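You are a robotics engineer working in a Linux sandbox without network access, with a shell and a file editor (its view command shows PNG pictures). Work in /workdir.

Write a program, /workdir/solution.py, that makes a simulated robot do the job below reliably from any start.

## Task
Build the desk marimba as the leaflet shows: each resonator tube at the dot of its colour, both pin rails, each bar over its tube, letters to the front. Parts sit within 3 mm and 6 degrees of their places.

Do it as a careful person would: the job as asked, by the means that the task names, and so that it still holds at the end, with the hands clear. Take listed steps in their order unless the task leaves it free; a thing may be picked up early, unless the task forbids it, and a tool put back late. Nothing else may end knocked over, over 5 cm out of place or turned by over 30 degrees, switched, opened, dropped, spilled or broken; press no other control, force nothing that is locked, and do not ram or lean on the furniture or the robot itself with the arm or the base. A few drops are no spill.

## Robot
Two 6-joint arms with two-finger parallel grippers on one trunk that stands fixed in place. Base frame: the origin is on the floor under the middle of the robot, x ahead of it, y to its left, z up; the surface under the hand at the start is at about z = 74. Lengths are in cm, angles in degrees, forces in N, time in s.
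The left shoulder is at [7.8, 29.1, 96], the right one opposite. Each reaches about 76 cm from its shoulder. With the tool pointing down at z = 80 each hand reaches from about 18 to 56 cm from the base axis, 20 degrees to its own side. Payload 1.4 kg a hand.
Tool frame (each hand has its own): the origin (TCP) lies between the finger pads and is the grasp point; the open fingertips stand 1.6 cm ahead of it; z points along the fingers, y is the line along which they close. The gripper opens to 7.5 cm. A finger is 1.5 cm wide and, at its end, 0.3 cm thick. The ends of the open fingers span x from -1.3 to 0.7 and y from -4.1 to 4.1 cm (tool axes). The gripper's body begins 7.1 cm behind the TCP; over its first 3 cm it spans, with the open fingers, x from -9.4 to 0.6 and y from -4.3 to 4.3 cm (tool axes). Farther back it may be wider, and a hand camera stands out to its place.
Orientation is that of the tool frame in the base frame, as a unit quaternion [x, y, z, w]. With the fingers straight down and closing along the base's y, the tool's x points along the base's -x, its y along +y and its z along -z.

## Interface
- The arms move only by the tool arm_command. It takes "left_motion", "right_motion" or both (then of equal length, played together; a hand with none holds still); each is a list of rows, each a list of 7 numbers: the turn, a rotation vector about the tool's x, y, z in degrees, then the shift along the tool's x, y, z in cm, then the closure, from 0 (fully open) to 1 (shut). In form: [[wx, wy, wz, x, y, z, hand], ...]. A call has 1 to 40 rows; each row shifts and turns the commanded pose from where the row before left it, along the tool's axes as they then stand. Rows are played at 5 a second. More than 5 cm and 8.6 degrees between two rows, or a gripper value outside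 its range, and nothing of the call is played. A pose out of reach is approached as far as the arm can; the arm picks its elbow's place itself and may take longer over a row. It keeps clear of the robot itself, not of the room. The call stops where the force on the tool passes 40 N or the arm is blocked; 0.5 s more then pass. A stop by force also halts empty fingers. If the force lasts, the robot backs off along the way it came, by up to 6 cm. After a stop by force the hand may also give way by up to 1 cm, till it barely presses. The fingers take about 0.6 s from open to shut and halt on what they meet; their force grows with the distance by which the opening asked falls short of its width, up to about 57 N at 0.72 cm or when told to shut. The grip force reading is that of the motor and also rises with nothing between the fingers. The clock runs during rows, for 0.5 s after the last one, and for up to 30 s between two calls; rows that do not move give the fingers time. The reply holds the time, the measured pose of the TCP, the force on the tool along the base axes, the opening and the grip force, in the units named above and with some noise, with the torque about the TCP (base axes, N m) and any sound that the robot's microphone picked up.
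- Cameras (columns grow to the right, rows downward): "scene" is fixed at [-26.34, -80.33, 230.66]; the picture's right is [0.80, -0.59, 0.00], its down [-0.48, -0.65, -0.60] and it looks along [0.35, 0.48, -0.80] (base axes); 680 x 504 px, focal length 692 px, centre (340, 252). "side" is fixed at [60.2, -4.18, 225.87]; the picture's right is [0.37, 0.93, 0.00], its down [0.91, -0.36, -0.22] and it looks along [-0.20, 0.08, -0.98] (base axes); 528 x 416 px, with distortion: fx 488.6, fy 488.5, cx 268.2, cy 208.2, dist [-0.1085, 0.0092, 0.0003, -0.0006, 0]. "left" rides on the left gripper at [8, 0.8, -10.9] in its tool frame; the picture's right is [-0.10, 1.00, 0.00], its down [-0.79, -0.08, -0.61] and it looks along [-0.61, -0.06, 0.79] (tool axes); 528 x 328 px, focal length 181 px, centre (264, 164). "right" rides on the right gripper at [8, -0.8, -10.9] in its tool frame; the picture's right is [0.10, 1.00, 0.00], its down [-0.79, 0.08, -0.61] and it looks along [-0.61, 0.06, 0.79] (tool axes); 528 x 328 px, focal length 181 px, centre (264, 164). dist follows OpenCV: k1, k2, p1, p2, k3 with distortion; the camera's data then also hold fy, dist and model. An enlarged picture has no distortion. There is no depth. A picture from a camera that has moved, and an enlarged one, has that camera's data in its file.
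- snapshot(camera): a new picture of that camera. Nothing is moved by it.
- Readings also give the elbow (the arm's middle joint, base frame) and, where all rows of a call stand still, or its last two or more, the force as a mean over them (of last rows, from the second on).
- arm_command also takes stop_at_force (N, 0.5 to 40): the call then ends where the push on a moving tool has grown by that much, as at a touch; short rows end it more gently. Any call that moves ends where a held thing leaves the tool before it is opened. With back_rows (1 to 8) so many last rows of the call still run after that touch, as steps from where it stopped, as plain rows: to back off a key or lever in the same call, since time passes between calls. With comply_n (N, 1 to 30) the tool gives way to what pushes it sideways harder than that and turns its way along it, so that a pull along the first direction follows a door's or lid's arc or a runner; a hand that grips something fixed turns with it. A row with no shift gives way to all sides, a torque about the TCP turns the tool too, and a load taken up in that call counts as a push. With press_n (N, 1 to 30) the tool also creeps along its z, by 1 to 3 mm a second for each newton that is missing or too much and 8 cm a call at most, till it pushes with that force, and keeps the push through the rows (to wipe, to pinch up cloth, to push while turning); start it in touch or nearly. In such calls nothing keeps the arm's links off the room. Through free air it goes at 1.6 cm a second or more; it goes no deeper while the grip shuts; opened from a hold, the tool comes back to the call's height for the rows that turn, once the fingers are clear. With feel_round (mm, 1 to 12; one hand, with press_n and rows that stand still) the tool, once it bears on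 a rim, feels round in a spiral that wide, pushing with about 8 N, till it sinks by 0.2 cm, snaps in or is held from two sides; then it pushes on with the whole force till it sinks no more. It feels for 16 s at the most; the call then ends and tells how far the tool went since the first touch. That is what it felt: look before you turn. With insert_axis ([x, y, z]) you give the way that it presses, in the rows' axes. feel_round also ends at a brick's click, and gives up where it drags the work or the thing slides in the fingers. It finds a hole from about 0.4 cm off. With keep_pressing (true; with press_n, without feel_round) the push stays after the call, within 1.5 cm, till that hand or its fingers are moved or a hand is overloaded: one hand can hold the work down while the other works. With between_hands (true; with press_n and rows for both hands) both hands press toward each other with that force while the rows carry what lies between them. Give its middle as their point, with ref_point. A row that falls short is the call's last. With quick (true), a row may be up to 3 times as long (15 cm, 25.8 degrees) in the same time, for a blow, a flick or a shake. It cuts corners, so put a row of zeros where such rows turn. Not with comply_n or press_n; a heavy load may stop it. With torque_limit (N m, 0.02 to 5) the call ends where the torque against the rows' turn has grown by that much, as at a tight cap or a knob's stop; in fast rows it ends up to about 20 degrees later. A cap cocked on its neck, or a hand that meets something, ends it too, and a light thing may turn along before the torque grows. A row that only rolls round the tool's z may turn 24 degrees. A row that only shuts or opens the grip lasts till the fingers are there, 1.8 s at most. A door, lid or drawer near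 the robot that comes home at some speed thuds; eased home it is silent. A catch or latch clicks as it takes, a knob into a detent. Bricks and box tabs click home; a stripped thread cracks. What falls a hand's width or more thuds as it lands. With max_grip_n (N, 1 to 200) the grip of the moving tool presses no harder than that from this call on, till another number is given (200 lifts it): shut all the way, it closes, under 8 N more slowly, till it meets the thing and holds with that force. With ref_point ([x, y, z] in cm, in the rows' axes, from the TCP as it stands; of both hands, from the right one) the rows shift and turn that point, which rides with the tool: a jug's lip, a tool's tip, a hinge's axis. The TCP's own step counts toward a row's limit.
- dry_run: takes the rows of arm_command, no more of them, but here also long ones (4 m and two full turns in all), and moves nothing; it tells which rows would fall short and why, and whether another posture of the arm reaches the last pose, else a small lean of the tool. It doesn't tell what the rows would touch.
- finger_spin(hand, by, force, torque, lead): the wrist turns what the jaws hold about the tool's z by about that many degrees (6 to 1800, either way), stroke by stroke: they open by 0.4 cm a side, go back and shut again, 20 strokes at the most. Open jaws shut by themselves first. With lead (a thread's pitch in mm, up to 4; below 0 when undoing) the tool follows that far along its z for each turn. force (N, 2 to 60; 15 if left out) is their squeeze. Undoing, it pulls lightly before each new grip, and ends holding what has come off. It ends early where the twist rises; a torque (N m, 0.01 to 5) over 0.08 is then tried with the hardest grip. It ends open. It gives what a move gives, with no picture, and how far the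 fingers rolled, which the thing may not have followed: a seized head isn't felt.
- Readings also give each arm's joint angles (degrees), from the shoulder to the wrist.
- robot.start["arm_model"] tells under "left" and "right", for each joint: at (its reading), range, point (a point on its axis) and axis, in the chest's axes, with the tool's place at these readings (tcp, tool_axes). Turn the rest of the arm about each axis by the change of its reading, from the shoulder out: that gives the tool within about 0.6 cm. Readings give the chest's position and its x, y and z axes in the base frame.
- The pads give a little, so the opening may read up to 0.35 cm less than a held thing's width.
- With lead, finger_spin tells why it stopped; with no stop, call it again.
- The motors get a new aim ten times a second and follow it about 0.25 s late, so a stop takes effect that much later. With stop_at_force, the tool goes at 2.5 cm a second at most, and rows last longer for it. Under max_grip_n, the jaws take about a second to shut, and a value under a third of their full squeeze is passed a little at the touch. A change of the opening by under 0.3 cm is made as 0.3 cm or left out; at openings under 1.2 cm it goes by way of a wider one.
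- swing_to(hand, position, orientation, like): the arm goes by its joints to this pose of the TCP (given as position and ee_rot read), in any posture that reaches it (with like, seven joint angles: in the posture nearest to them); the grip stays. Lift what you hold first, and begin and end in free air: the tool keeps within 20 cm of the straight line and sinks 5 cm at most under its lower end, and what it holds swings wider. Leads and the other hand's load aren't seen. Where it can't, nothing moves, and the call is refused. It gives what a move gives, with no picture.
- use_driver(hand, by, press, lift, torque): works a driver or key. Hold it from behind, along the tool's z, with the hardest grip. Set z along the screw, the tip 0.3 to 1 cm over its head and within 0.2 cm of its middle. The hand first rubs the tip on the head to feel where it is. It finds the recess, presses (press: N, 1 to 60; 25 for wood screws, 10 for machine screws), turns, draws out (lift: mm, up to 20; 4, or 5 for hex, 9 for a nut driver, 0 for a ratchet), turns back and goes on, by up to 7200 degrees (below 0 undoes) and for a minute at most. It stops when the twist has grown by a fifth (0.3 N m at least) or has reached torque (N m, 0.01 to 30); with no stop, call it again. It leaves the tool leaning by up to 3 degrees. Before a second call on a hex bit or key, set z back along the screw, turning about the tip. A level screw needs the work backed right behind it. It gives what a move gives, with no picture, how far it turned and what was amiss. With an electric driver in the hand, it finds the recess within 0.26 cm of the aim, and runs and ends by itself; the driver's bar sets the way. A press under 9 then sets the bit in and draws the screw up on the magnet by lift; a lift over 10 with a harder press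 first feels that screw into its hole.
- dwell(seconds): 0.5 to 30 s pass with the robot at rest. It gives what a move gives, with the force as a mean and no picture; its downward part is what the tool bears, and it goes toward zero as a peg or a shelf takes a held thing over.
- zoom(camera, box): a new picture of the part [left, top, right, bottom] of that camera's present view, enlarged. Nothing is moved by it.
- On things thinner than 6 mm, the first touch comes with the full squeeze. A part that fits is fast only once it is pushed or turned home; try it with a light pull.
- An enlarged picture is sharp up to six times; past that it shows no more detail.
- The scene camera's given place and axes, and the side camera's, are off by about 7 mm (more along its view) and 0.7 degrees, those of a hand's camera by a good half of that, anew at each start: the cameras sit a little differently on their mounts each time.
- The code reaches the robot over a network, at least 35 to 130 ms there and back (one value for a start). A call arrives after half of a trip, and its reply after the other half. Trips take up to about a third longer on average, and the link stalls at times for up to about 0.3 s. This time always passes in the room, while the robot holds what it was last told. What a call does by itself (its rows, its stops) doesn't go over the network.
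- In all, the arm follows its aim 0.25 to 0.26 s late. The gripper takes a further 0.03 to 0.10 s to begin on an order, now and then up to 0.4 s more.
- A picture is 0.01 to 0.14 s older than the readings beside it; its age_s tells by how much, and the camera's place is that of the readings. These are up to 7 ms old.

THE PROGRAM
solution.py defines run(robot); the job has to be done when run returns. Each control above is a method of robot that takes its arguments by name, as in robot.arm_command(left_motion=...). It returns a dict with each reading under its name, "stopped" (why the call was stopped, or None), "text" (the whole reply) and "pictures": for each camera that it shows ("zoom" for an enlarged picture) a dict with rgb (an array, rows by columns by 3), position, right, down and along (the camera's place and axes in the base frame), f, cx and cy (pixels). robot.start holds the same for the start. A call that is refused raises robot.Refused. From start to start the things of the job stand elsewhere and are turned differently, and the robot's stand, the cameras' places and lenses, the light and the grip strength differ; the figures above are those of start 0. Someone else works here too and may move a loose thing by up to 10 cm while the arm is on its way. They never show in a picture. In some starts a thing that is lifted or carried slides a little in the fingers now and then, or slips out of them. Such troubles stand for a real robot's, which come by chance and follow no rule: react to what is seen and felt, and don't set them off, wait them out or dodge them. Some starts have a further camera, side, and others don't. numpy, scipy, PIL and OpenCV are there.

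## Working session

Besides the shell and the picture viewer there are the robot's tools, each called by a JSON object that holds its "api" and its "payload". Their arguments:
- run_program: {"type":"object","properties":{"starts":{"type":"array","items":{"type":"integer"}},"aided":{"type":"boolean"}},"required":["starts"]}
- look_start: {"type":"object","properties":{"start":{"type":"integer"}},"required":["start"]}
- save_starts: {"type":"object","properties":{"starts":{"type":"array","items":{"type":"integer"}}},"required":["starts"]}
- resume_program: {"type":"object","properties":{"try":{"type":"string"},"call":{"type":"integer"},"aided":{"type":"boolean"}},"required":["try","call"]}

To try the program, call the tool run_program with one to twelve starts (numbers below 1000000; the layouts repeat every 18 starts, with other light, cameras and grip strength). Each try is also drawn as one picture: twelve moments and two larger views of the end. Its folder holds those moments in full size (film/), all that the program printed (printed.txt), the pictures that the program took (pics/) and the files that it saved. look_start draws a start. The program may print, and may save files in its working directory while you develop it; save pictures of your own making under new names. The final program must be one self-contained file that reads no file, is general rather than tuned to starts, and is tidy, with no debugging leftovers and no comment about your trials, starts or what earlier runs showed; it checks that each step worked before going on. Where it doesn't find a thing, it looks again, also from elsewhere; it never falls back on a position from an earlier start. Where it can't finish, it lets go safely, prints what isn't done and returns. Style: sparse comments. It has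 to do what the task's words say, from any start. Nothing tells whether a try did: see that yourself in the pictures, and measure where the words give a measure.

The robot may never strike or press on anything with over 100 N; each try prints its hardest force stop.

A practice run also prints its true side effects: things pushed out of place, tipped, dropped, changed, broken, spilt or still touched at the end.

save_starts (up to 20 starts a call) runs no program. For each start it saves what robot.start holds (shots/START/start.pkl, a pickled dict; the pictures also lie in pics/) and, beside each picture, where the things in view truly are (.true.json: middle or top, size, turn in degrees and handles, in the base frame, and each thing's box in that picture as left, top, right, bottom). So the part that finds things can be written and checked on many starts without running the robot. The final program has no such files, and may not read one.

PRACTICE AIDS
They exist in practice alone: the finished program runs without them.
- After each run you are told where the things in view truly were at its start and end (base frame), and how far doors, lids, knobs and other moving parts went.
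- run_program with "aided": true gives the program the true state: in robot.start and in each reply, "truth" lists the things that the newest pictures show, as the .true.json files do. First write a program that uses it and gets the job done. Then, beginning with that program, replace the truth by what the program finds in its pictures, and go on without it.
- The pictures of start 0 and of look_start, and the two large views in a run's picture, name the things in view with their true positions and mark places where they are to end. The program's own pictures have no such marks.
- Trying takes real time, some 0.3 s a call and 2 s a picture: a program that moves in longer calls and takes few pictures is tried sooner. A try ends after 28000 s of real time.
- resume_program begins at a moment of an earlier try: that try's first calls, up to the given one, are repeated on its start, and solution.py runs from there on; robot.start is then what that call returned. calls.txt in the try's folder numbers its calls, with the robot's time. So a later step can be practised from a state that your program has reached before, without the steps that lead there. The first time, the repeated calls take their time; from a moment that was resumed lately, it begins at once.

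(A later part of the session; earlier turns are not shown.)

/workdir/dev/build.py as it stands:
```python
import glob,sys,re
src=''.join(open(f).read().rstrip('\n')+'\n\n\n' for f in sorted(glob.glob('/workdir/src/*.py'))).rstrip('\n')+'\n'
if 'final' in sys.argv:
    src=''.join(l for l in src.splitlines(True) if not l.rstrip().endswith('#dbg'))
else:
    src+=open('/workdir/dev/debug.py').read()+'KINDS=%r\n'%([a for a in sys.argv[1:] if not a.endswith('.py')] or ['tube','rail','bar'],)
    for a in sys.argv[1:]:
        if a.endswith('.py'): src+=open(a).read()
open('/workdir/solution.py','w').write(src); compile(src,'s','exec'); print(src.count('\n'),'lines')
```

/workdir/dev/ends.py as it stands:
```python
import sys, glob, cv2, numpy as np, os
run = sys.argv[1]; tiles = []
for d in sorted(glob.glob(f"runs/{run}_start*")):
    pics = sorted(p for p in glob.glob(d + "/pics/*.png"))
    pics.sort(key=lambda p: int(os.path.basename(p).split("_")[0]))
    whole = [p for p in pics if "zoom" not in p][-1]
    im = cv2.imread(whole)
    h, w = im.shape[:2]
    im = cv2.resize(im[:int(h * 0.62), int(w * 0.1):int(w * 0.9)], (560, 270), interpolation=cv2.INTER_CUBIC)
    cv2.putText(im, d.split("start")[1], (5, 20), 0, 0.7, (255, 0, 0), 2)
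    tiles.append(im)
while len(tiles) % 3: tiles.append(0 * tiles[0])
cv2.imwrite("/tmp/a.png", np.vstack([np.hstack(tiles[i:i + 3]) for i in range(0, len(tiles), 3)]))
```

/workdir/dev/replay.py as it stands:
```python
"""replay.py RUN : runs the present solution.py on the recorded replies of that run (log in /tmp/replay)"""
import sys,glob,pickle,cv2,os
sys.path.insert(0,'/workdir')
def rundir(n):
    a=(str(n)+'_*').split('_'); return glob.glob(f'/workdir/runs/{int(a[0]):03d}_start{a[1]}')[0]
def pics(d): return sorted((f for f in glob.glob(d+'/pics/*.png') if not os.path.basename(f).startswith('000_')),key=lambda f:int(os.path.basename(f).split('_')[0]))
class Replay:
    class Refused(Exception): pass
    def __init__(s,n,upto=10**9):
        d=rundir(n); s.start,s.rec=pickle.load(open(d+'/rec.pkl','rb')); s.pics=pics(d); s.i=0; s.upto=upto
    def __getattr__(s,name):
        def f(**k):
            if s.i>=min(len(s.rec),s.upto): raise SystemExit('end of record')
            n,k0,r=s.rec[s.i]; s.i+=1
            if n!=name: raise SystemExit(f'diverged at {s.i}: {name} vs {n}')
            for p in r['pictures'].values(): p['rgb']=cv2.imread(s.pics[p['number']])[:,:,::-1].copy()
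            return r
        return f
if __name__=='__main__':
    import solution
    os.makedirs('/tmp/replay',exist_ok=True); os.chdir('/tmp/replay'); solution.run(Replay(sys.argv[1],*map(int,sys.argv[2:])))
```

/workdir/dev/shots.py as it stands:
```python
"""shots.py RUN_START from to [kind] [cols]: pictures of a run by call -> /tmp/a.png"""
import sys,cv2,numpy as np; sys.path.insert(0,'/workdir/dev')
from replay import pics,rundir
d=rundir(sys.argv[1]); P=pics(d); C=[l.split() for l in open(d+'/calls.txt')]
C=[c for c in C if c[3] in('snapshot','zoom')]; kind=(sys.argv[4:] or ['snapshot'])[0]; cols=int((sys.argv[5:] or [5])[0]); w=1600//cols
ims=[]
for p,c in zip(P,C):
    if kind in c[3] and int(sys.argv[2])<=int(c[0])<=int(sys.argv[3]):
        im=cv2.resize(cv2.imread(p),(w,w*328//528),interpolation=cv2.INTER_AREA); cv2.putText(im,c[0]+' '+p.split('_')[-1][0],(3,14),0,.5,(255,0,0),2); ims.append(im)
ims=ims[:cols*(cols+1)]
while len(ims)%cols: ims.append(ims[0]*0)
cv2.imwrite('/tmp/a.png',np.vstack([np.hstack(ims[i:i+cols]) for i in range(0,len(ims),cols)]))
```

View /tmp/a.png

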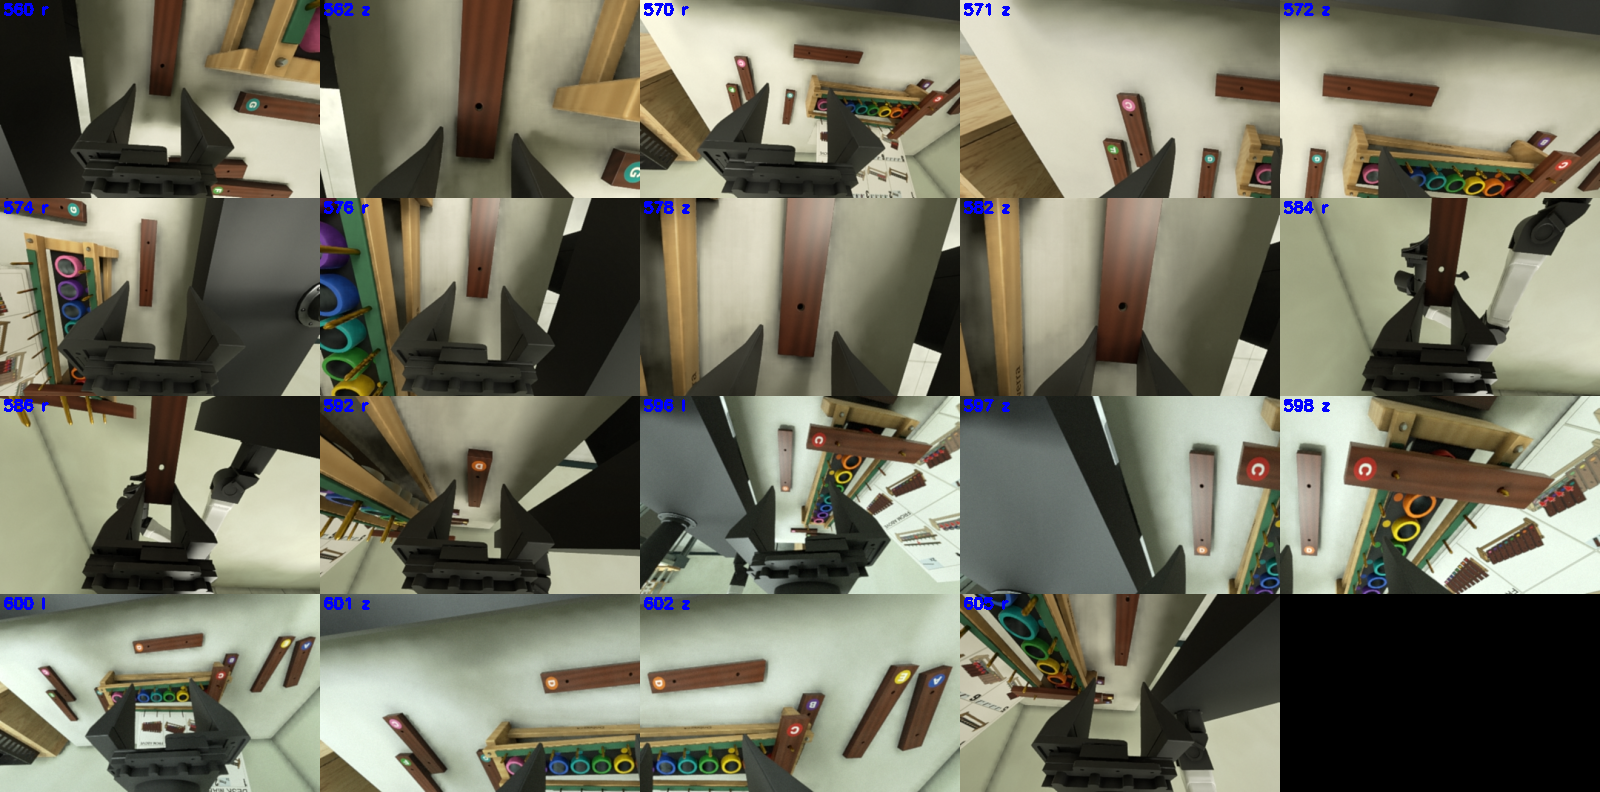

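```bash
cd /workdir && python3 dev/build.py final && cp solution.py /tmp/solution_final_b.py && diff /tmp/solution_final_a.py solution.py; awk 'length>120' solution.py | wc -l; grep -c "dbg\|note_fit" solution.py
```

```text
1683 lines
151,152c151,152
<     the turns that leave it alike. A fallen part is to be brought into the lie named then, and may
<     touch down there tipped by one of the tips. Makeshifts only serve to get it out of a tight spot.
---
>     the turns that leave it alike. A fallen part is to be brought into the lie named then, and may touch
>     down there tipped about the hinge by one of the tips. Makeshifts only serve to get it out of a tight spot.
156,157c156,158
<                  rest=np.eye(4), then=None, tips=(0,)):
<         self.key, self.width, self.rest, self.then, self.tips, self.makeshifts = key, width, rest, then, tips, []
---
>                  rest=np.eye(4), then=None, tips=(0,), hinge=(1, 0, 0)):
>         self.key, self.width, self.rest, self.makeshifts = key, width, rest, []
>         self.then, self.tips, self.hinge = then, tips, np.array(hinge)
263,264c264,268
<         self.lies = upright, Lie(ROSE, 3.4, holds[::4] - 0.3 * UP, (-28, *TILTS),
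<                                  rest=rigid(turn(180, 0, 0), 1.5 * UP), then=upright, tips=(-72, 72))
---
>         inverted = Lie(ROSE, 3.4, holds[::4] - 0.3 * UP, (-28, *TILTS),
>                        rest=rigid(turn(180, 0, 0), 1.5 * UP), then=upright, tips=(-72, 72))
>         on_edge = [Lie(ROSE, 1.5, grid([-0.9 * side], (-3.5, 0, 3.5), [0.75]), then=upright, tips=(42 * side,),
>                        rest=rigid(turn(0, 90 * side, 0), 1.7 * UP), hinge=(0, 1, 0)) for side in (-1, 1)]
>         self.lies = upright, inverted, *on_edge
954c958
<     """For a bar that seems to lie face down: 1 if both ends are seen to be bare, -1 if one shows a dot, else 0."""
---
>     """For a bar that seems to face away: 1 if both ends are seen to be bare, -1 if one shows a dot, else 0."""
1046c1050
<         if body in self.bars and lean(found.pose) > 90:
---
>         if body in self.bars and found.pose[:3, 2] @ to_eye < -0.15:
1077a1082
>                     and (body not in self.bars or lean(found.pose) < 45 or found.quality > 0.82)
1173,1176c1178,1181
< def tipped(part, lie, angle):
<     """The part's pose, from its pose at rest, when it is tipped over one of its lower edges."""
<     rot = turn(angle, 0, 0)
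<     return turned(np.eye(4), rot, part.shell[np.argmin(part.shell @ (lie.rest[2, :3] @ rot))])
---
> def tipped(part, angle):
>     """The righted part's pose, from its pose at rest, when it is tipped over one of its lower edges."""
>     rot = turn(angle * part.lie.hinge)
>     return turned(np.eye(4), rot, part.shell[np.argmin(part.shell @ (part.lie.then.rest[2, :3] @ rot))])
1184c1189
<     first = tipped(part, part.lie.then, tip) @ grasp
---
>     first = tipped(part, tip) @ grasp
1188c1193
<         hold = apply(tipped(part, part.lie.then, tip * (1 - 0.98 * share)) @ grasp, PAD)
---
>         hold = apply(tipped(part, tip * (1 - 0.98 * share)) @ grasp, PAD)
0
0
```

{"api": "run_program", "payload": {"starts": [312,313,314,315,316,317,318,319,320,321,322,323]}}

```text
start 312: the program ran to its end; ended at 1340 s after 844 calls; force stops 0; side effects: none; picture: runs/039_start312/film.png
truly, at the start (base frame, cm): marimba frame middle [44.9, 4.6, 78.9], turned -112.0 degrees; resonator tube middle [23.4, 42.2, 77.7], turned -99.0 degrees; tone bar middle [42.4, -26.5, 74.7], turned -88.0 degrees; resonator tube middle [19.4, -24.8, 77.2], turned -99.0 degrees; tone bar middle [41.0, 34.1, 74.7], turned -89.0 degrees; resonator tube middle [22.7, 29.3, 76.8], turned -73.0 degrees; tone bar middle [40.7, 41.4, 74.7], turned -97.0 degrees; resonator tube middle [24.6, -39.0, 76.6], turned -92.0 degrees; tone bar middle [46.0, -39.5, 74.7], turned -104.0 degrees; resonator tube middle [24.0, 50.9, 76.3], turned -54.0 degrees; tone bar middle [37.9, -20.5, 74.7], turned -86.0 degrees; resonator tube middle [19.6, -19.1, 76.0], turned -104.0 degrees; tone bar middle [43.8, 52.0, 74.7], turned -96.0 degrees; resonator tube middle [17.8,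 35.5, 75.7], turned -99.0 degrees; tone bar middle [40.8, 28.1, 74.7], turned -91.0 degrees; resonator tube middle [22.2, -33.0, 75.6], turned -86.0 degrees
truly, at the end (base frame, cm): marimba frame middle [45.0, 4.7, 78.9], turned -112.0 degrees; resonator tube middle [50.4, 17.8, 79.1], turned 114.0 degrees; tone bar middle [50.4, 18.0, 84.4], turned -112.0 degrees; resonator tube middle [48.7, 14.1, 79.6], turned 50.0 degrees; tone bar middle [48.9, 14.3, 84.4], turned -112.0 degrees; resonator tube middle [47.2, 10.5, 80.0], turned -117.0 degrees; tone bar middle [47.3, 10.5, 84.4], turned -112.0 degrees; resonator tube middle [45.7, 6.6, 80.1], turned -83.0 degrees; tone bar middle [45.7, 6.7, 84.4], turned -112.0 degrees; resonator tube middle [44.3, 2.8, 80.5], turned 143.0 degrees; tone bar middle [44.2, 2.9, 84.4], turned -112.0 degrees; resonator tube middle [42.7, -1.0, 80.8], turned -170.0 degrees; tone bar middle [42.7, -0.9, 84.4], turned -112.0 degrees; resonator tube middle [41.0, -4.9, 81.0], turned -42.0 degrees; tone bar middle [41.1, -4.7, 84.4], turned -112.0 degrees; resonator tube middle [39.5, -8.7, 81.2], turned -63.0 degrees
red tube: the frame is not where it was
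The marimba is built.

start 313: the program ran to its end; ended at 1115 s after 744 calls; force stops 0; side effects: none; picture: runs/039_start313/film.png
truly, at the start (base frame, cm): marimba frame middle [37.7, 1.0, 78.9], turned -90.0 degrees; resonator tube middle [23.0, 37.0, 77.7], turned -105.0 degrees; tone bar middle [47.7, -30.3, 74.7], turned -95.0 degrees; resonator tube middle [29.6, -30.0, 77.2], turned -83.0 degrees; tone bar middle [45.9, 28.9, 74.7], turned -91.0 degrees; resonator tube middle [22.2, 23.5, 76.8], turned -102.0 degrees; tone bar middle [38.8, 35.4, 74.7], turned -88.0 degrees; resonator tube middle [22.3, -44.4, 76.6], turned -77.0 degrees; tone bar middle [36.6, -44.2, 74.7], turned -99.0 degrees; resonator tube middle [19.3, 45.9, 76.3], turned -60.0 degrees; tone bar middle [36.7, -22.9, 74.7], turned -89.0 degrees; resonator tube middle [18.5, -24.2, 76.0], turned -95.0 degrees; tone bar middle [41.1, 46.4, 74.7], turned -122.0 degrees; resonator tube middle [24.6, 30.2, 75.7], turned -125.0 degrees; tone bar middle [38.6, 23.3, 74.7], turned -91.0 degrees; resonator tube middle [21.1, -38.1, 75.6], turned -65.0 degrees
truly, at the end (base frame, cm): marimba frame middle [37.7, 1.0, 78.9], turned -90.0 degrees; resonator tube middle [37.4, 15.3, 79.1], turned 135.0 degrees; tone bar middle [37.4, 15.4, 84.4], turned -90.0 degrees; resonator tube middle [37.6, 11.3, 79.6], turned -50.0 degrees; tone bar middle [37.6, 11.3, 84.4], turned -90.0 degrees; resonator tube middle [37.6, 7.2, 80.0], turned 110.0 degrees; tone bar middle [37.7, 7.2, 84.4], turned -90.0 degrees; resonator tube middle [37.6, 2.9, 80.1], turned 61.0 degrees; tone bar middle [37.7, 3.2, 84.4], turned -90.0 degrees; resonator tube middle [37.6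, -1.0, 80.5], turned -102.0 degrees; tone bar middle [37.6, -1.0, 84.4], turned -90.0 degrees; resonator tube middle [37.8, -5.1, 80.8], turned -123.0 degrees; tone bar middle [37.7, -5.1, 84.4], turned -90.0 degrees; resonator tube middle [37.6, -9.2, 81.0], turned -103.0 degrees; tone bar middle [37.8, -9.1, 84.4], turned -90.0 degrees; resonator tube middle [37.8, -13.4, 81.2], turned -2.0 degrees
yellow tube: the yellow tube slipped out
yellow tube: the fingers missed the yellow tube
The marimba is built.

start 314: the program ran to its end; ended at 1126 s after 724 calls; force stops 0; side effects: none; picture: runs/039_start314/film.png
truly, at the start (base frame, cm): marimba frame middle [47.2, 15.8, 78.9], turned -98.0 degrees; resonator tube middle [34.9, 58.1, 77.7], turned -112.0 degrees; tone bar middle [45.6, -16.3, 74.7], turned -92.0 degrees; resonator tube middle [26.8, -15.7, 77.2], turned -102.0 degrees; tone bar middle [54.4, 43.7, 74.7], turned -89.0 degrees; resonator tube middle [25.2, 38.0, 76.8], turned -63.0 degrees; tone bar middle [46.4, 51.9, 74.7], turned -87.0 degrees; resonator tube middle [31.4, -32.7, 76.6], turned -68.0 degrees; tone bar middle [48.3, -28.0, 74.7], turned -87.0 degrees; resonator tube middle [27.8, 56.5, 76.3], turned -81.0 degrees; tone bar middle [47.8, -8.3, 74.7], turned -100.0 degrees; resonator tube middle [22.6, -7.4, 76.0], turned -91.0 degrees; tone bar middle [47.7, 59.5, 74.7], turned -103.0 degrees; resonator tube middle [32.4, 47.6, 75.7], turned -56.0 degrees; tone bar middle [44.5, 38.5, 74.7], turned -90.0 degrees; resonator tube middle [24.1, -24.6, 75.6], turned -74.0 degrees
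truly, at the end (base frame, cm): marimba frame middle [47.2, 15.8, 78.9], turned -98.0 degrees; resonator tube middle [49.2, 30.0, 79.1], turned -96.0 degrees; tone bar middle [49.2, 30.2, 84.4], turned -98.0 degrees; resonator tube middle [48.6, 25.9, 79.6], turned 23.0 degrees; tone bar middle [48.5, 26.2, 84.4], turned -98.0 degrees; resonator tube middle [48.0, 22.0, 80.0], turned -122.0 degrees; tone bar middle [48.1, 22.0, 84.4], turned -98.0 degrees; tone bar middle [47.5, 18.0, 84.4], turned -98.0 degrees; resonator tube middle [46.8, 13.9, 80.5], turned 168.0 degrees; tone bar middle [46.9, 14.0, 84.4], turned -98.0 degrees; resonator tube middle [46.3, 9.8, 80.8], turned -125.0 degrees; tone bar middle [46.4, 9.9, 84.4], turned -98.0 degrees; resonator tube middle [45.6, 5.6, 81.0], turned -144.0 degrees; tone bar middle [45.8, 5.8, 84.4], turned -98.0 degrees; resonator tube middle [45.3, 1.6, 81.2], turned 60.0 degrees; tone bar middle [45.2, 1.7, 84.4], turned -98.0 degrees
pink tube: the pink tube is not where it was
red bar: the red bar is not where it was
The marimba is built.

start 315: the program ran to its end; ended at 1090 s after 719 calls; force stops 0; side effects: none; picture: runs/039_start315/film.png
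truly, at the start (base frame, cm): marimba frame middle [47.8, -1.9, 78.9], turned -91.0 degrees; resonator tube middle [23.8, 36.2, 77.7], turned -101.0 degrees; tone bar middle [45.5, -30.1, 74.7], turned -91.0 degrees; resonator tube middle [23.1, -33.2, 77.2], turned -82.0 degrees; tone bar middle [52.2, 29.7, 74.7], turned -83.0 degrees; resonator tube middle [30.3, 23.7, 76.8], turned -91.0 degrees; tone bar middle [44.2, 36.5, 74.7], turned -89.0 degrees; resonator tube middle [38.9, -45.2, 76.6], turned -97.0 degrees; tone bar middle [55.1, -47.3, 74.7], turned -113.0 degrees; resonator tube middle [30.1, 35.6, 76.3], turned -113.0 degrees; tone bar middle [45.6, -24.4, 74.7], turned -87.0 degrees; resonator tube middle [32.0, -22.2, 76.0], turned -86.0 degrees; tone bar middle [44.8, 45.6, 74.7], turned -76.0 degrees; resonator tube middle [23.0, 25.4, 75.7], turned -96.0 degrees; tone bar middle [47.3, 22.0, 74.7], turned -84.0 degrees; resonator tube middle [24.8, -39.6, 75.6], turned -113.0 degrees
truly, at the end (base frame, cm): marimba frame middle [47.8, -1.9, 78.9], turned -91.0 degrees; resonator tube middle [48.1, 12.6, 79.1], turned -135.0 degrees; tone bar middle [48.2, 12.6, 84.4], turned -92.0 degrees; resonator tube middle [47.9, 8.4, 79.6], turned 60.0 degrees; tone bar middle [48.0, 8.5, 84.4], turned -92.0 degrees; resonator tube middle [47.9, 4.4, 80.0], turned -112.0 degrees; tone bar middle [47.8, 4.4, 84.4], turned -92.0 degrees; resonator tube middle [47.8, 0.2, 80.1], turned -11.0 degrees; tone bar middle [47.8, 0.2, 84.4], turned -93.0 degrees; resonator tube middle [47.7, -3.8, 80.5], turned 133.0 degrees; tone bar middle [47.7, -3.8, 84.4], turned -91.0 degrees; resonator tube middle [47.7, -8.0, 80.8], turned -29.0 degrees; tone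 bar middle [47.6, -7.9, 84.4], turned -92.0 degrees; resonator tube middle [47.6, -12.2, 81.0], turned -56.0 degrees; tone bar middle [47.4, -12.1, 84.4], turned -91.0 degrees; resonator tube middle [47.3, -16.3, 81.2], turned 39.0 degrees
orange bar: the left arm was stopped: stopped in row 4 (left hand): the held thing left the tool; the commanded pose is now the measured one
While letting go: the orange bar slipped out
orange bar: the orange bar slipped out
purple bar: the left arm was stopped: stopped in row 4 (left hand): the held thing left the tool; the commanded pose is now the measured one
While letting go: the purple bar slipped out
purple bar: the purple bar slipped out
The marimba is built.

start 316: the program ran to its end; ended at 1115 s after 737 calls; force stops 0; side effects: none; picture: runs/039_start316/film.png
truly, at the start (base frame, cm): marimba frame middle [48.6, -0.5, 78.9], turned -84.0 degrees; resonator tube middle [34.5, 33.7, 77.7], turned -95.0 degrees; tone bar middle [42.7, -31.3, 74.7], turned -94.0 degrees; resonator tube middle [22.8, -24.1, 77.2], turned -84.0 degrees; tone bar middle [48.6, 30.0, 74.7], turned -91.0 degrees; resonator tube middle [34.0, 25.5, 76.8], turned -94.0 degrees; tone bar middle [49.2, 36.3, 74.7], turned -89.0 degrees; resonator tube middle [27.9, -48.1, 76.6], turned -124.0 degrees; tone bar middle [48.1, -44.1, 74.7], turned -79.0 degrees; resonator tube middle [24.8, 42.1, 76.3], turned -126.0 degrees; tone bar middle [42.6, -23.3, 74.7], turned -89.0 degrees; resonator tube middle [28.6, -24.7, 76.0], turned -102.0 degrees; tone bar middle [49.8, 46.4, 74.7], turned -80.0 degrees; resonator tube middle [28.0, 24.6, 75.7], turned -96.0 degrees; tone bar middle [50.4, 22.6, 74.7], turned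 -89.0 degrees; resonator tube middle [25.5, -38.1, 75.6], turned -53.0 degrees
truly, at the end (base frame, cm): marimba frame middle [48.6, -0.5, 78.9], turned -84.0 degrees; resonator tube middle [47.2, 13.9, 79.1], turned -155.0 degrees; tone bar middle [46.9, 13.9, 84.4], turned -84.0 degrees; resonator tube middle [47.6, 9.8, 79.6], turned -121.0 degrees; tone bar middle [47.5, 9.9, 84.4], turned -84.0 degrees; resonator tube middle [48.0, 5.7, 80.0], turned -103.0 degrees; tone bar middle [47.9, 5.8, 84.4], turned -84.0 degrees; resonator tube middle [48.5, 1.5, 80.1], turned 14.0 degrees; tone bar middle [48.5, 1.7, 84.4], turned -84.0 degrees; resonator tube middle [48.8, -2.5, 80.5], turned 97.0 degrees; tone bar middle [48.8, -2.4, 84.4], turned -84.0 degrees; resonator tube middle [49.2, -6.7, 80.8], turned -98.0 degrees; tone bar middle [49.2, -6.4, 84.4], turned -84.0 degrees; resonator tube middle [49.8, -10.7, 81.0], turned -70.0 degrees; tone bar middle [49.6, -10.5, 84.4], turned -84.0 degrees; resonator tube middle [50.2, -14.7, 81.2], turned 101.0 degrees
The marimba is built.

start 317: the program ran to its end; ended at 1221 s after 763 calls; force stops 0; side effects: none; picture: runs/039_start317/film.png
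truly, at the start (base frame, cm): marimba frame middle [44.4, 0.7, 78.9], turned -102.0 degrees; resonator tube middle [19.6, 36.2, 77.7], turned -80.0 degrees; tone bar middle [41.1, -30.2, 74.7], turned -94.0 degrees; resonator tube middle [25.5, -31.4, 77.2], turned -77.0 degrees; tone bar middle [40.1, 30.5, 74.7], turned -88.0 degrees; resonator tube middle [27.6, 24.2, 76.8], turned -97.0 degrees; tone bar middle [37.5, 36.9, 74.7], turned -94.0 degrees; resonator tube middle [34.1, -47.4, 76.6], turned -86.0 degrees; tone bar middle [50.3, -45.4, 74.7], turned -84.0 degrees; resonator tube middle [26.5, 45.7, 76.3], turned -83.0 degrees; tone bar middle [42.5, -23.2, 74.7], turned -92.0 degrees; resonator tube middle [26.1, -23.5, 76.0], turned -101.0 degrees; tone bar middle [41.6, 47.6, 74.7], turned -105.0 degrees; resonator tube middle [19.6, 25.8, 75.7], turned -83.0 degrees; tone bar middle [40.0, 24.9, 74.7], turned -90.0 degrees; resonator tube middle [27.0, -39.9, 75.6], turned -74.0 degrees
truly, at the end (base frame, cm): marimba frame middle [44.4, 0.7, 78.9], turned -102.0 degrees; resonator tube middle [47.5, 14.8, 79.1], turned 171.0 degrees; tone bar middle [47.6, 14.9, 84.4], turned -102.0 degrees; resonator tube middle [46.6, 10.7, 79.6], turned 51.0 degrees; tone bar middle [46.6, 10.9, 84.4], turned -102.0 degrees; resonator tube middle [45.6, 6.7, 80.0], turned -144.0 degrees; tone bar middle [45.8, 6.9, 84.4], turned -102.0 degrees; resonator tube middle [45.0, 2.7, 80.1], turned 5.0 degrees; tone bar middle [44.9, 2.9, 84.4], turned -102.0 degrees; tone bar middle [44.0, -1.1, 84.4], turned -102.0 degrees; tone bar middle [43.3, -5.2, 84.4], turned -102.0 degrees; resonator tube middle [42.3, -9.4, 81.0], turned -22.0 degrees; tone bar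 middle [42.2, -9.1, 84.4], turned -102.0 degrees; resonator tube middle [41.5, -13.3, 81.2], turned 45.0 degrees; tone bar middle [41.4, -13.2, 84.4], turned -102.0 degrees; pin rail middle [49.3, -0.3, 84.2], turned -105.0 degrees
teal tube: the teal tube slipped out
rear rail: the place of the rear rail is out of reach
The marimba is built.

start 318: the program ran to its end; ended at 983 s after 704 calls; force stops 0; side effects: none; picture: runs/039_start318/film.png
truly, at the start (base frame, cm): marimba frame middle [47.9, -0.7, 78.9], turned -87.0 degrees; resonator tube middle [23.9, 36.3, 77.7], turned -86.0 degrees; tone bar middle [45.5, -31.1, 74.7], turned -85.0 degrees; resonator tube middle [23.0, -22.6, 77.2], turned -80.0 degrees; tone bar middle [44.3, 29.7, 74.7], turned -93.0 degrees; resonator tube middle [30.0, 22.8, 76.8], turned -70.0 degrees; tone bar middle [42.7, 35.8, 74.7], turned -91.0 degrees; resonator tube middle [33.4, -44.5, 76.6], turned -70.0 degrees; tone bar middle [47.6, -45.3, 74.7], turned -103.0 degrees; resonator tube middle [32.3, 42.2, 76.3], turned -79.0 degrees; tone bar middle [50.0, -23.3, 74.7], turned -89.0 degrees; resonator tube middle [35.4, -20.7, 76.0], turned -106.0 degrees; tone bar middle [45.9, 43.7, 74.7], turned -86.0 degrees; resonator tube middle [26.7, 29.5, 75.7], turned -114.0 degrees; tone bar middle [48.6, 23.8, 74.7], turned -93.0 degrees; resonator tube middle [30.4, -38.0, 75.6], turned -83.0 degrees
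truly, at the end (base frame, cm): marimba frame middle [47.9, -0.7, 78.9], turned -87.0 degrees; resonator tube middle [47.1, 13.5, 79.1], turned -104.0 degrees; tone bar middle [47.3, 13.7, 84.4], turned -86.0 degrees; resonator tube middle [47.5, 9.5, 79.6], turned -97.0 degrees; tone bar middle [47.3, 9.7, 84.4], turned -87.0 degrees; resonator tube middle [47.6, 5.5, 80.0], turned -93.0 degrees; tone bar middle [47.7, 5.6, 84.4], turned -87.0 degrees; resonator tube middle [47.7, 1.3, 80.1], turned 34.0 degrees; tone bar middle [47.8, 1.5, 84.4], turned -87.0 degrees; resonator tube middle [48.0, -2.7, 80.5], turned -171.0 degrees; tone bar middle [48.1, -2.6, 84.4], turned -87.0 degrees; resonator tube middle [48.3, -6.8, 80.8], turned 118.0 degrees; tone bar middle [48.2, -6.7, 84.4], turned -87.0 degrees; resonator tube middle [48.4, -11.0, 81.0], turned -122.0 degrees; tone bar middle [48.4, -10.8, 84.4], turned -87.0 degrees; resonator tube middle [48.6, -15.1, 81.2], turned 14.0 degrees
The marimba is built.

start 319: the program ran to its end; ended at 974 s after 681 calls; force stops 0; side effects: none; picture: runs/039_start319/film.png
truly, at the start (base frame, cm): marimba frame middle [39.8, 9.8, 78.9], turned -94.0 degrees; resonator tube middle [21.0, 47.4, 77.7], turned -89.0 degrees; tone bar middle [44.1, -21.1, 74.7], turned -85.0 degrees; resonator tube middle [27.4, -21.2, 77.2], turned -91.0 degrees; tone bar middle [40.0, 39.0, 74.7], turned -88.0 degrees; resonator tube middle [19.5, 30.5, 76.8], turned -104.0 degrees; tone bar middle [37.5, 46.5, 74.7], turned -94.0 degrees; resonator tube middle [28.0, -38.5, 76.6], turned -112.0 degrees; tone bar middle [47.8, -33.5, 74.7], turned -94.0 degrees; resonator tube middle [18.0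, 54.4, 76.3], turned -103.0 degrees; tone bar middle [48.2, -13.8, 74.7], turned -94.0 degrees; resonator tube middle [32.1, -14.5, 76.0], turned -82.0 degrees; tone bar middle [37.4, 55.0, 74.7], turned -73.0 degrees; resonator tube middle [22.5, 37.5, 75.7], turned -76.0 degrees; tone bar middle [39.5, 33.5, 74.7], turned -90.0 degrees; resonator tube middle [20.0, -25.9, 75.6], turned -127.0 degrees
truly, at the end (base frame, cm): marimba frame middle [39.7, 10.5, 78.9], turned -94.0 degrees; resonator tube middle [40.8, 24.9, 79.1], turned 161.0 degrees; tone bar middle [40.6, 25.0, 84.4], turned -94.0 degrees; resonator tube middle [40.3, 20.8, 79.6], turned 154.0 degrees; tone bar middle [40.4, 20.9, 84.4], turned -94.0 degrees; resonator tube middle [40.3, 16.7, 80.0], turned -169.0 degrees; tone bar middle [40.2, 16.8, 84.4], turned -94.0 degrees; resonator tube middle [39.8, 12.5, 80.1], turned 11.0 degrees; tone bar middle [39.8, 12.7, 84.4], turned -94.0 degrees; resonator tube middle [39.6, 8.5, 80.5], turned -151.0 degrees; tone bar middle [39.6, 8.6, 84.4], turned -94.0 degrees; resonator tube middle [39.3, 4.4, 80.8], turned -35.0 degrees; tone bar middle [39.4, 4.5, 84.4], turned -94.0 degrees; resonator tube middle [39.1, 0.3, 81.0], turned -124.0 degrees; tone bar middle [39.1, 0.4, 84.4], turned -94.0 degrees; resonator tube middle [38.8, -3.9, 81.2], turned 9.0 degrees
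orange tube: the orange tube has shifted in the fingers
The marimba is built.

start 320: the program ran to its end; ended at 973 s after 684 calls; force stops 0; side effects: none; picture: runs/039_start320/film.png
truly, at the start (base frame, cm): marimba frame middle [49.2, 8.9, 78.9], turned -97.0 degrees; resonator tube middle [41.7, 48.1, 77.7], turned -67.0 degrees; tone bar middle [48.4, -21.7, 74.7], turned -87.0 degrees; resonator tube middle [33.6, -21.1, 77.2], turned -102.0 degrees; tone bar middle [52.9, 39.2, 74.7], turned -90.0 degrees; resonator tube middle [32.3, 33.4, 76.8], turned -102.0 degrees; tone bar middle [58.4, 47.0, 74.7], turned -93.0 degrees; resonator tube middle [33.0, -38.3, 76.6], turned -84.0 degrees; tone bar middle [46.8, -38.0, 74.7], turned -115.0 degrees; resonator tube middle [31.8, 51.4, 76.3], turned -66.0 degrees; tone bar middle [49.7, -15.3, 74.7], turned -92.0 degrees; resonator tube middle [31.5, -13.8, 76.0], turned -100.0 degrees; tone bar middle [53.0, 57.4, 74.7], turned -70.0 degrees; resonator tube middle [35.3, 39.8, 75.7], turned -103.0 degrees; tone bar middle [51.0, 32.3, 74.7], turned -96.0 degrees; resonator tube middle [28.6, -29.9, 75.6], turned -89.0 degrees
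truly, at the end (base frame, cm): marimba frame middle [49.2, 8.9, 78.9], turned -97.0 degrees; resonator tube middle [50.9, 23.2, 79.1], turned -161.0 degrees; tone bar middle [50.9, 23.3, 84.4], turned -97.0 degrees; resonator tube middle [50.4, 19.1, 79.6], turned -119.0 degrees; tone bar middle [50.5, 19.2, 84.4], turned -97.0 degrees; resonator tube middle [49.8, 15.0, 80.0], turned -172.0 degrees; tone bar middle [49.9, 15.2, 84.4], turned -97.0 degrees; resonator tube middle [49.3, 10.9, 80.1], turned 8.0 degrees; tone bar middle [49.6, 11.1, 84.4], turned -97.0 degrees; resonator tube middle [48.9, 6.9, 80.5], turned -171.0 degrees; tone bar middle [49.0, 7.0, 84.4], turned -97.0 degrees; resonator tube middle [48.4, 2.9, 80.8], turned -111.0 degrees; tone bar middle [48.7, 2.9, 84.4], turned -97.0 degrees; resonator tube middle [47.9, -1.2, 81.0], turned 158.0 degrees; tone bar middle [48.2, -1.2, 84.4], turned -97.0 degrees; resonator tube middle [47.6, -5.4, 81.2], turned 19.0 degrees
The marimba is built.

start 321: the program ran to its end; ended at 1422 s after 872 calls; force stops 0; side effects: none; picture: runs/039_start321/film.png
truly, at the start (base frame, cm): marimba frame middle [50.5, 10.4, 78.9], turned 102.0 degrees; resonator tube middle [36.7, 53.2, 77.7], turned -97.0 degrees; tone bar middle [50.3, -20.7, 74.7], turned -86.0 degrees; resonator tube middle [29.4, -22.0, 77.2], turned -86.0 degrees; tone bar middle [45.2, 40.3, 74.7], turned -94.0 degrees; resonator tube middle [30.8, 33.6, 76.8], turned -105.0 degrees; tone bar middle [44.6, 46.1, 74.7], turned -89.0 degrees; resonator tube middle [29.3, -38.9, 76.6], turned -87.0 degrees; tone bar middle [42.7, -36.1, 74.7], turned -114.0 degrees; resonator tube middle [28.6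, 51.3, 76.3], turned -63.0 degrees; tone bar middle [44.5, -12.9, 74.7], turned -92.0 degrees; resonator tube middle [31.6, -15.3, 76.0], turned -87.0 degrees; tone bar middle [50.1, 56.3, 74.7], turned -75.0 degrees; resonator tube middle [24.2, 35.8, 75.7], turned -112.0 degrees; tone bar middle [44.5, 33.5, 74.7], turned -90.0 degrees; resonator tube middle [23.9, -22.5, 75.6], turned -90.0 degrees
truly, at the end (base frame, cm): marimba frame middle [50.6, 10.4, 78.9], turned 102.0 degrees; resonator tube middle [53.7, -3.6, 79.1], turned -169.0 degrees; tone bar middle [53.7, -3.7, 84.4], turned 102.0 degrees; resonator tube middle [52.9, 0.4, 79.6], turned -75.0 degrees; tone bar middle [52.8, 0.3, 84.4], turned 102.0 degrees; resonator tube middle [51.9, 4.4, 80.0], turned 171.0 degrees; tone bar middle [52.0, 4.3, 84.4], turned 102.0 degrees; resonator tube middle [50.9, 8.5, 80.1], turned -46.0 degrees; tone bar middle [51.0, 8.3, 84.4], turned 102.0 degrees; resonator tube middle [50.1, 12.5, 80.5], turned -167.0 degrees; tone bar middle [50.1, 12.3, 84.4], turned 102.0 degrees; tone bar middle [49.3, 16.3, 84.4], turned 102.0 degrees; resonator tube middle [48.2, 20.5, 81.0], turned 116.0 degrees; tone bar middle [48.5, 20.3, 84.4], turned 102.0 degrees; resonator tube middle [47.5, 24.5, 81.2], turned -97.0 degrees; tone bar middle [47.5, 24.4, 84.4], turned 103.0 degrees
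purple bar: the purple bar is not where it was
The marimba is built.

start 322: the program ran to its end; ended at 911 s after 636 calls; force stops 0; side effects: none; picture: runs/039_start322/film.png
truly, at the start (base frame, cm): marimba frame middle [43.2, 16.1, 78.9], turned -84.0 degrees; resonator tube middle [27.1, 52.5, 77.7], turned -94.0 degrees; tone bar middle [46.0, -16.5, 74.7], turned -88.0 degrees; resonator tube middle [29.6, -7.8, 77.2], turned -74.0 degrees; tone bar middle [38.7, 44.2, 74.7], turned -88.0 degrees; resonator tube middle [20.1, 36.8, 76.8], turned -115.0 degrees; tone bar middle [44.7, 50.2, 74.7], turned -85.0 degrees; resonator tube middle [23.6, -29.8, 76.6], turned -71.0 degrees; tone bar middle [42.2, -31.6, 74.7], turned -97.0 degrees; resonator tube middle [22.5, 59.3, 76.3], turned -124.0 degrees; tone bar middle [44.8, -8.7, 74.7], turned -92.0 degrees; resonator tube middle [22.8, -9.8, 76.0], turned -66.0 degrees; tone bar middle [36.3, 62.6, 74.7], turned -107.0 degrees; resonator tube middle [23.1, 45.0, 75.7], turned -102.0 degrees; tone bar middle [39.5, 38.5, 74.7], turned -90.0 degrees; resonator tube middle [28.4, -20.9, 75.6], turned -100.0 degrees
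truly, at the end (base frame, cm): marimba frame middle [43.2, 16.1, 78.9], turned -84.0 degrees; resonator tube middle [41.6, 30.4, 79.1], turned 165.0 degrees; tone bar middle [41.6, 30.5, 84.4], turned -84.0 degrees; resonator tube middle [42.2, 26.4, 79.6], turned -67.0 degrees; tone bar middle [42.1, 26.4, 84.4], turned -84.0 degrees; resonator tube middle [42.6, 22.3, 80.0], turned -157.0 degrees; tone bar middle [42.5, 22.3, 84.4], turned -84.0 degrees; resonator tube middle [42.9, 18.2, 80.1], turned -79.0 degrees; tone bar middle [43.1, 18.3, 84.4], turned -84.0 degrees; resonator tube middle [43.3, 14.1, 80.5], turned 117.0 degrees; tone bar middle [43.4, 14.2, 84.4], turned -84.0 degrees; resonator tube middle [43.8, 10.0, 80.8], turned -78.0 degrees; tone bar middle [43.9, 10.1, 84.4], turned -84.0 degrees; resonator tube middle [44.3, 6.0, 81.0], turned 132.0 degrees; tone bar middle [44.3, 6.0, 84.4], turned -84.0 degrees; resonator tube middle [44.7, 1.7, 81.2], turned -83.0 degrees
The marimba is built.

start 323: the program ran to its end; ended at 1079 s after 742 calls; force stops 0; side effects: none; picture: runs/039_start323/film.png
truly, at the start (base frame, cm): marimba frame middle [48.8, -5.3, 78.9], turned -92.0 degrees; resonator tube middle [30.4, 31.7, 77.7], turned -93.0 degrees; tone bar middle [48.6, -35.4, 74.7], turned -96.0 degrees; resonator tube middle [33.3, -36.3, 77.2], turned -53.0 degrees; tone bar middle [53.4, 24.2, 74.7], turned -88.0 degrees; resonator tube middle [35.5, 18.4, 76.8], turned -67.0 degrees; tone bar middle [50.2, 31.2, 74.7], turned -92.0 degrees; resonator tube middle [39.7, -54.3, 76.6], turned -77.0 degrees; tone bar middle [57.4, -51.5, 74.7], turned -106.0 degrees; resonator tube middle [35.7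, 39.6, 76.3], turned -69.0 degrees; tone bar middle [50.0, -27.7, 74.7], turned -91.0 degrees; resonator tube middle [36.9, -27.3, 76.0], turned -88.0 degrees; tone bar middle [56.1, 41.0, 74.7], turned -64.0 degrees; resonator tube middle [27.5, 23.2, 75.7], turned -91.0 degrees; tone bar middle [49.6, 17.3, 74.7], turned -93.0 degrees; resonator tube middle [34.8, -42.4, 75.6], turned -91.0 degrees
truly, at the end (base frame, cm): marimba frame middle [48.8, -5.3, 78.9], turned -92.0 degrees; tone bar middle [49.2, 9.2, 84.4], turned -92.0 degrees; resonator tube middle [49.1, 4.9, 79.6], turned 14.0 degrees; tone bar middle [49.1, 5.1, 84.4], turned -92.0 degrees; resonator tube middle [48.9, 0.8, 80.0], turned -108.0 degrees; tone bar middle [49.0, 1.0, 84.4], turned -92.0 degrees; resonator tube middle [48.9, -3.3, 80.1], turned 12.0 degrees; tone bar middle [48.9, -3.1, 84.4], turned -92.0 degrees; resonator tube middle [48.6, -7.3, 80.5], turned -145.0 degrees; tone bar middle [48.7, -7.2, 84.4], turned -92.0 degrees; resonator tube middle [48.7, -11.5, 80.8], turned -32.0 degrees; tone bar middle [48.5, -11.3, 84.4], turned -92.0 degrees; resonator tube middle [48.5, -15.6, 81.0], turned -58.0 degrees; tone bar middle [48.4, -15.4, 84.4], turned -92.0 degrees; resonator tube middle [48.3, -19.8, 81.2], turned 11.0 degrees; tone bar middle [48.3, -19.6, 84.4], turned -91.0 degrees
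The marimba is built.
```

```bash
cd /workdir && python3 dev/ends.py 039 && cp /tmp/a.png /tmp/b.png && python3 dev/shots.py 39_319 78 150 o 6
```

```text
(no output)
```

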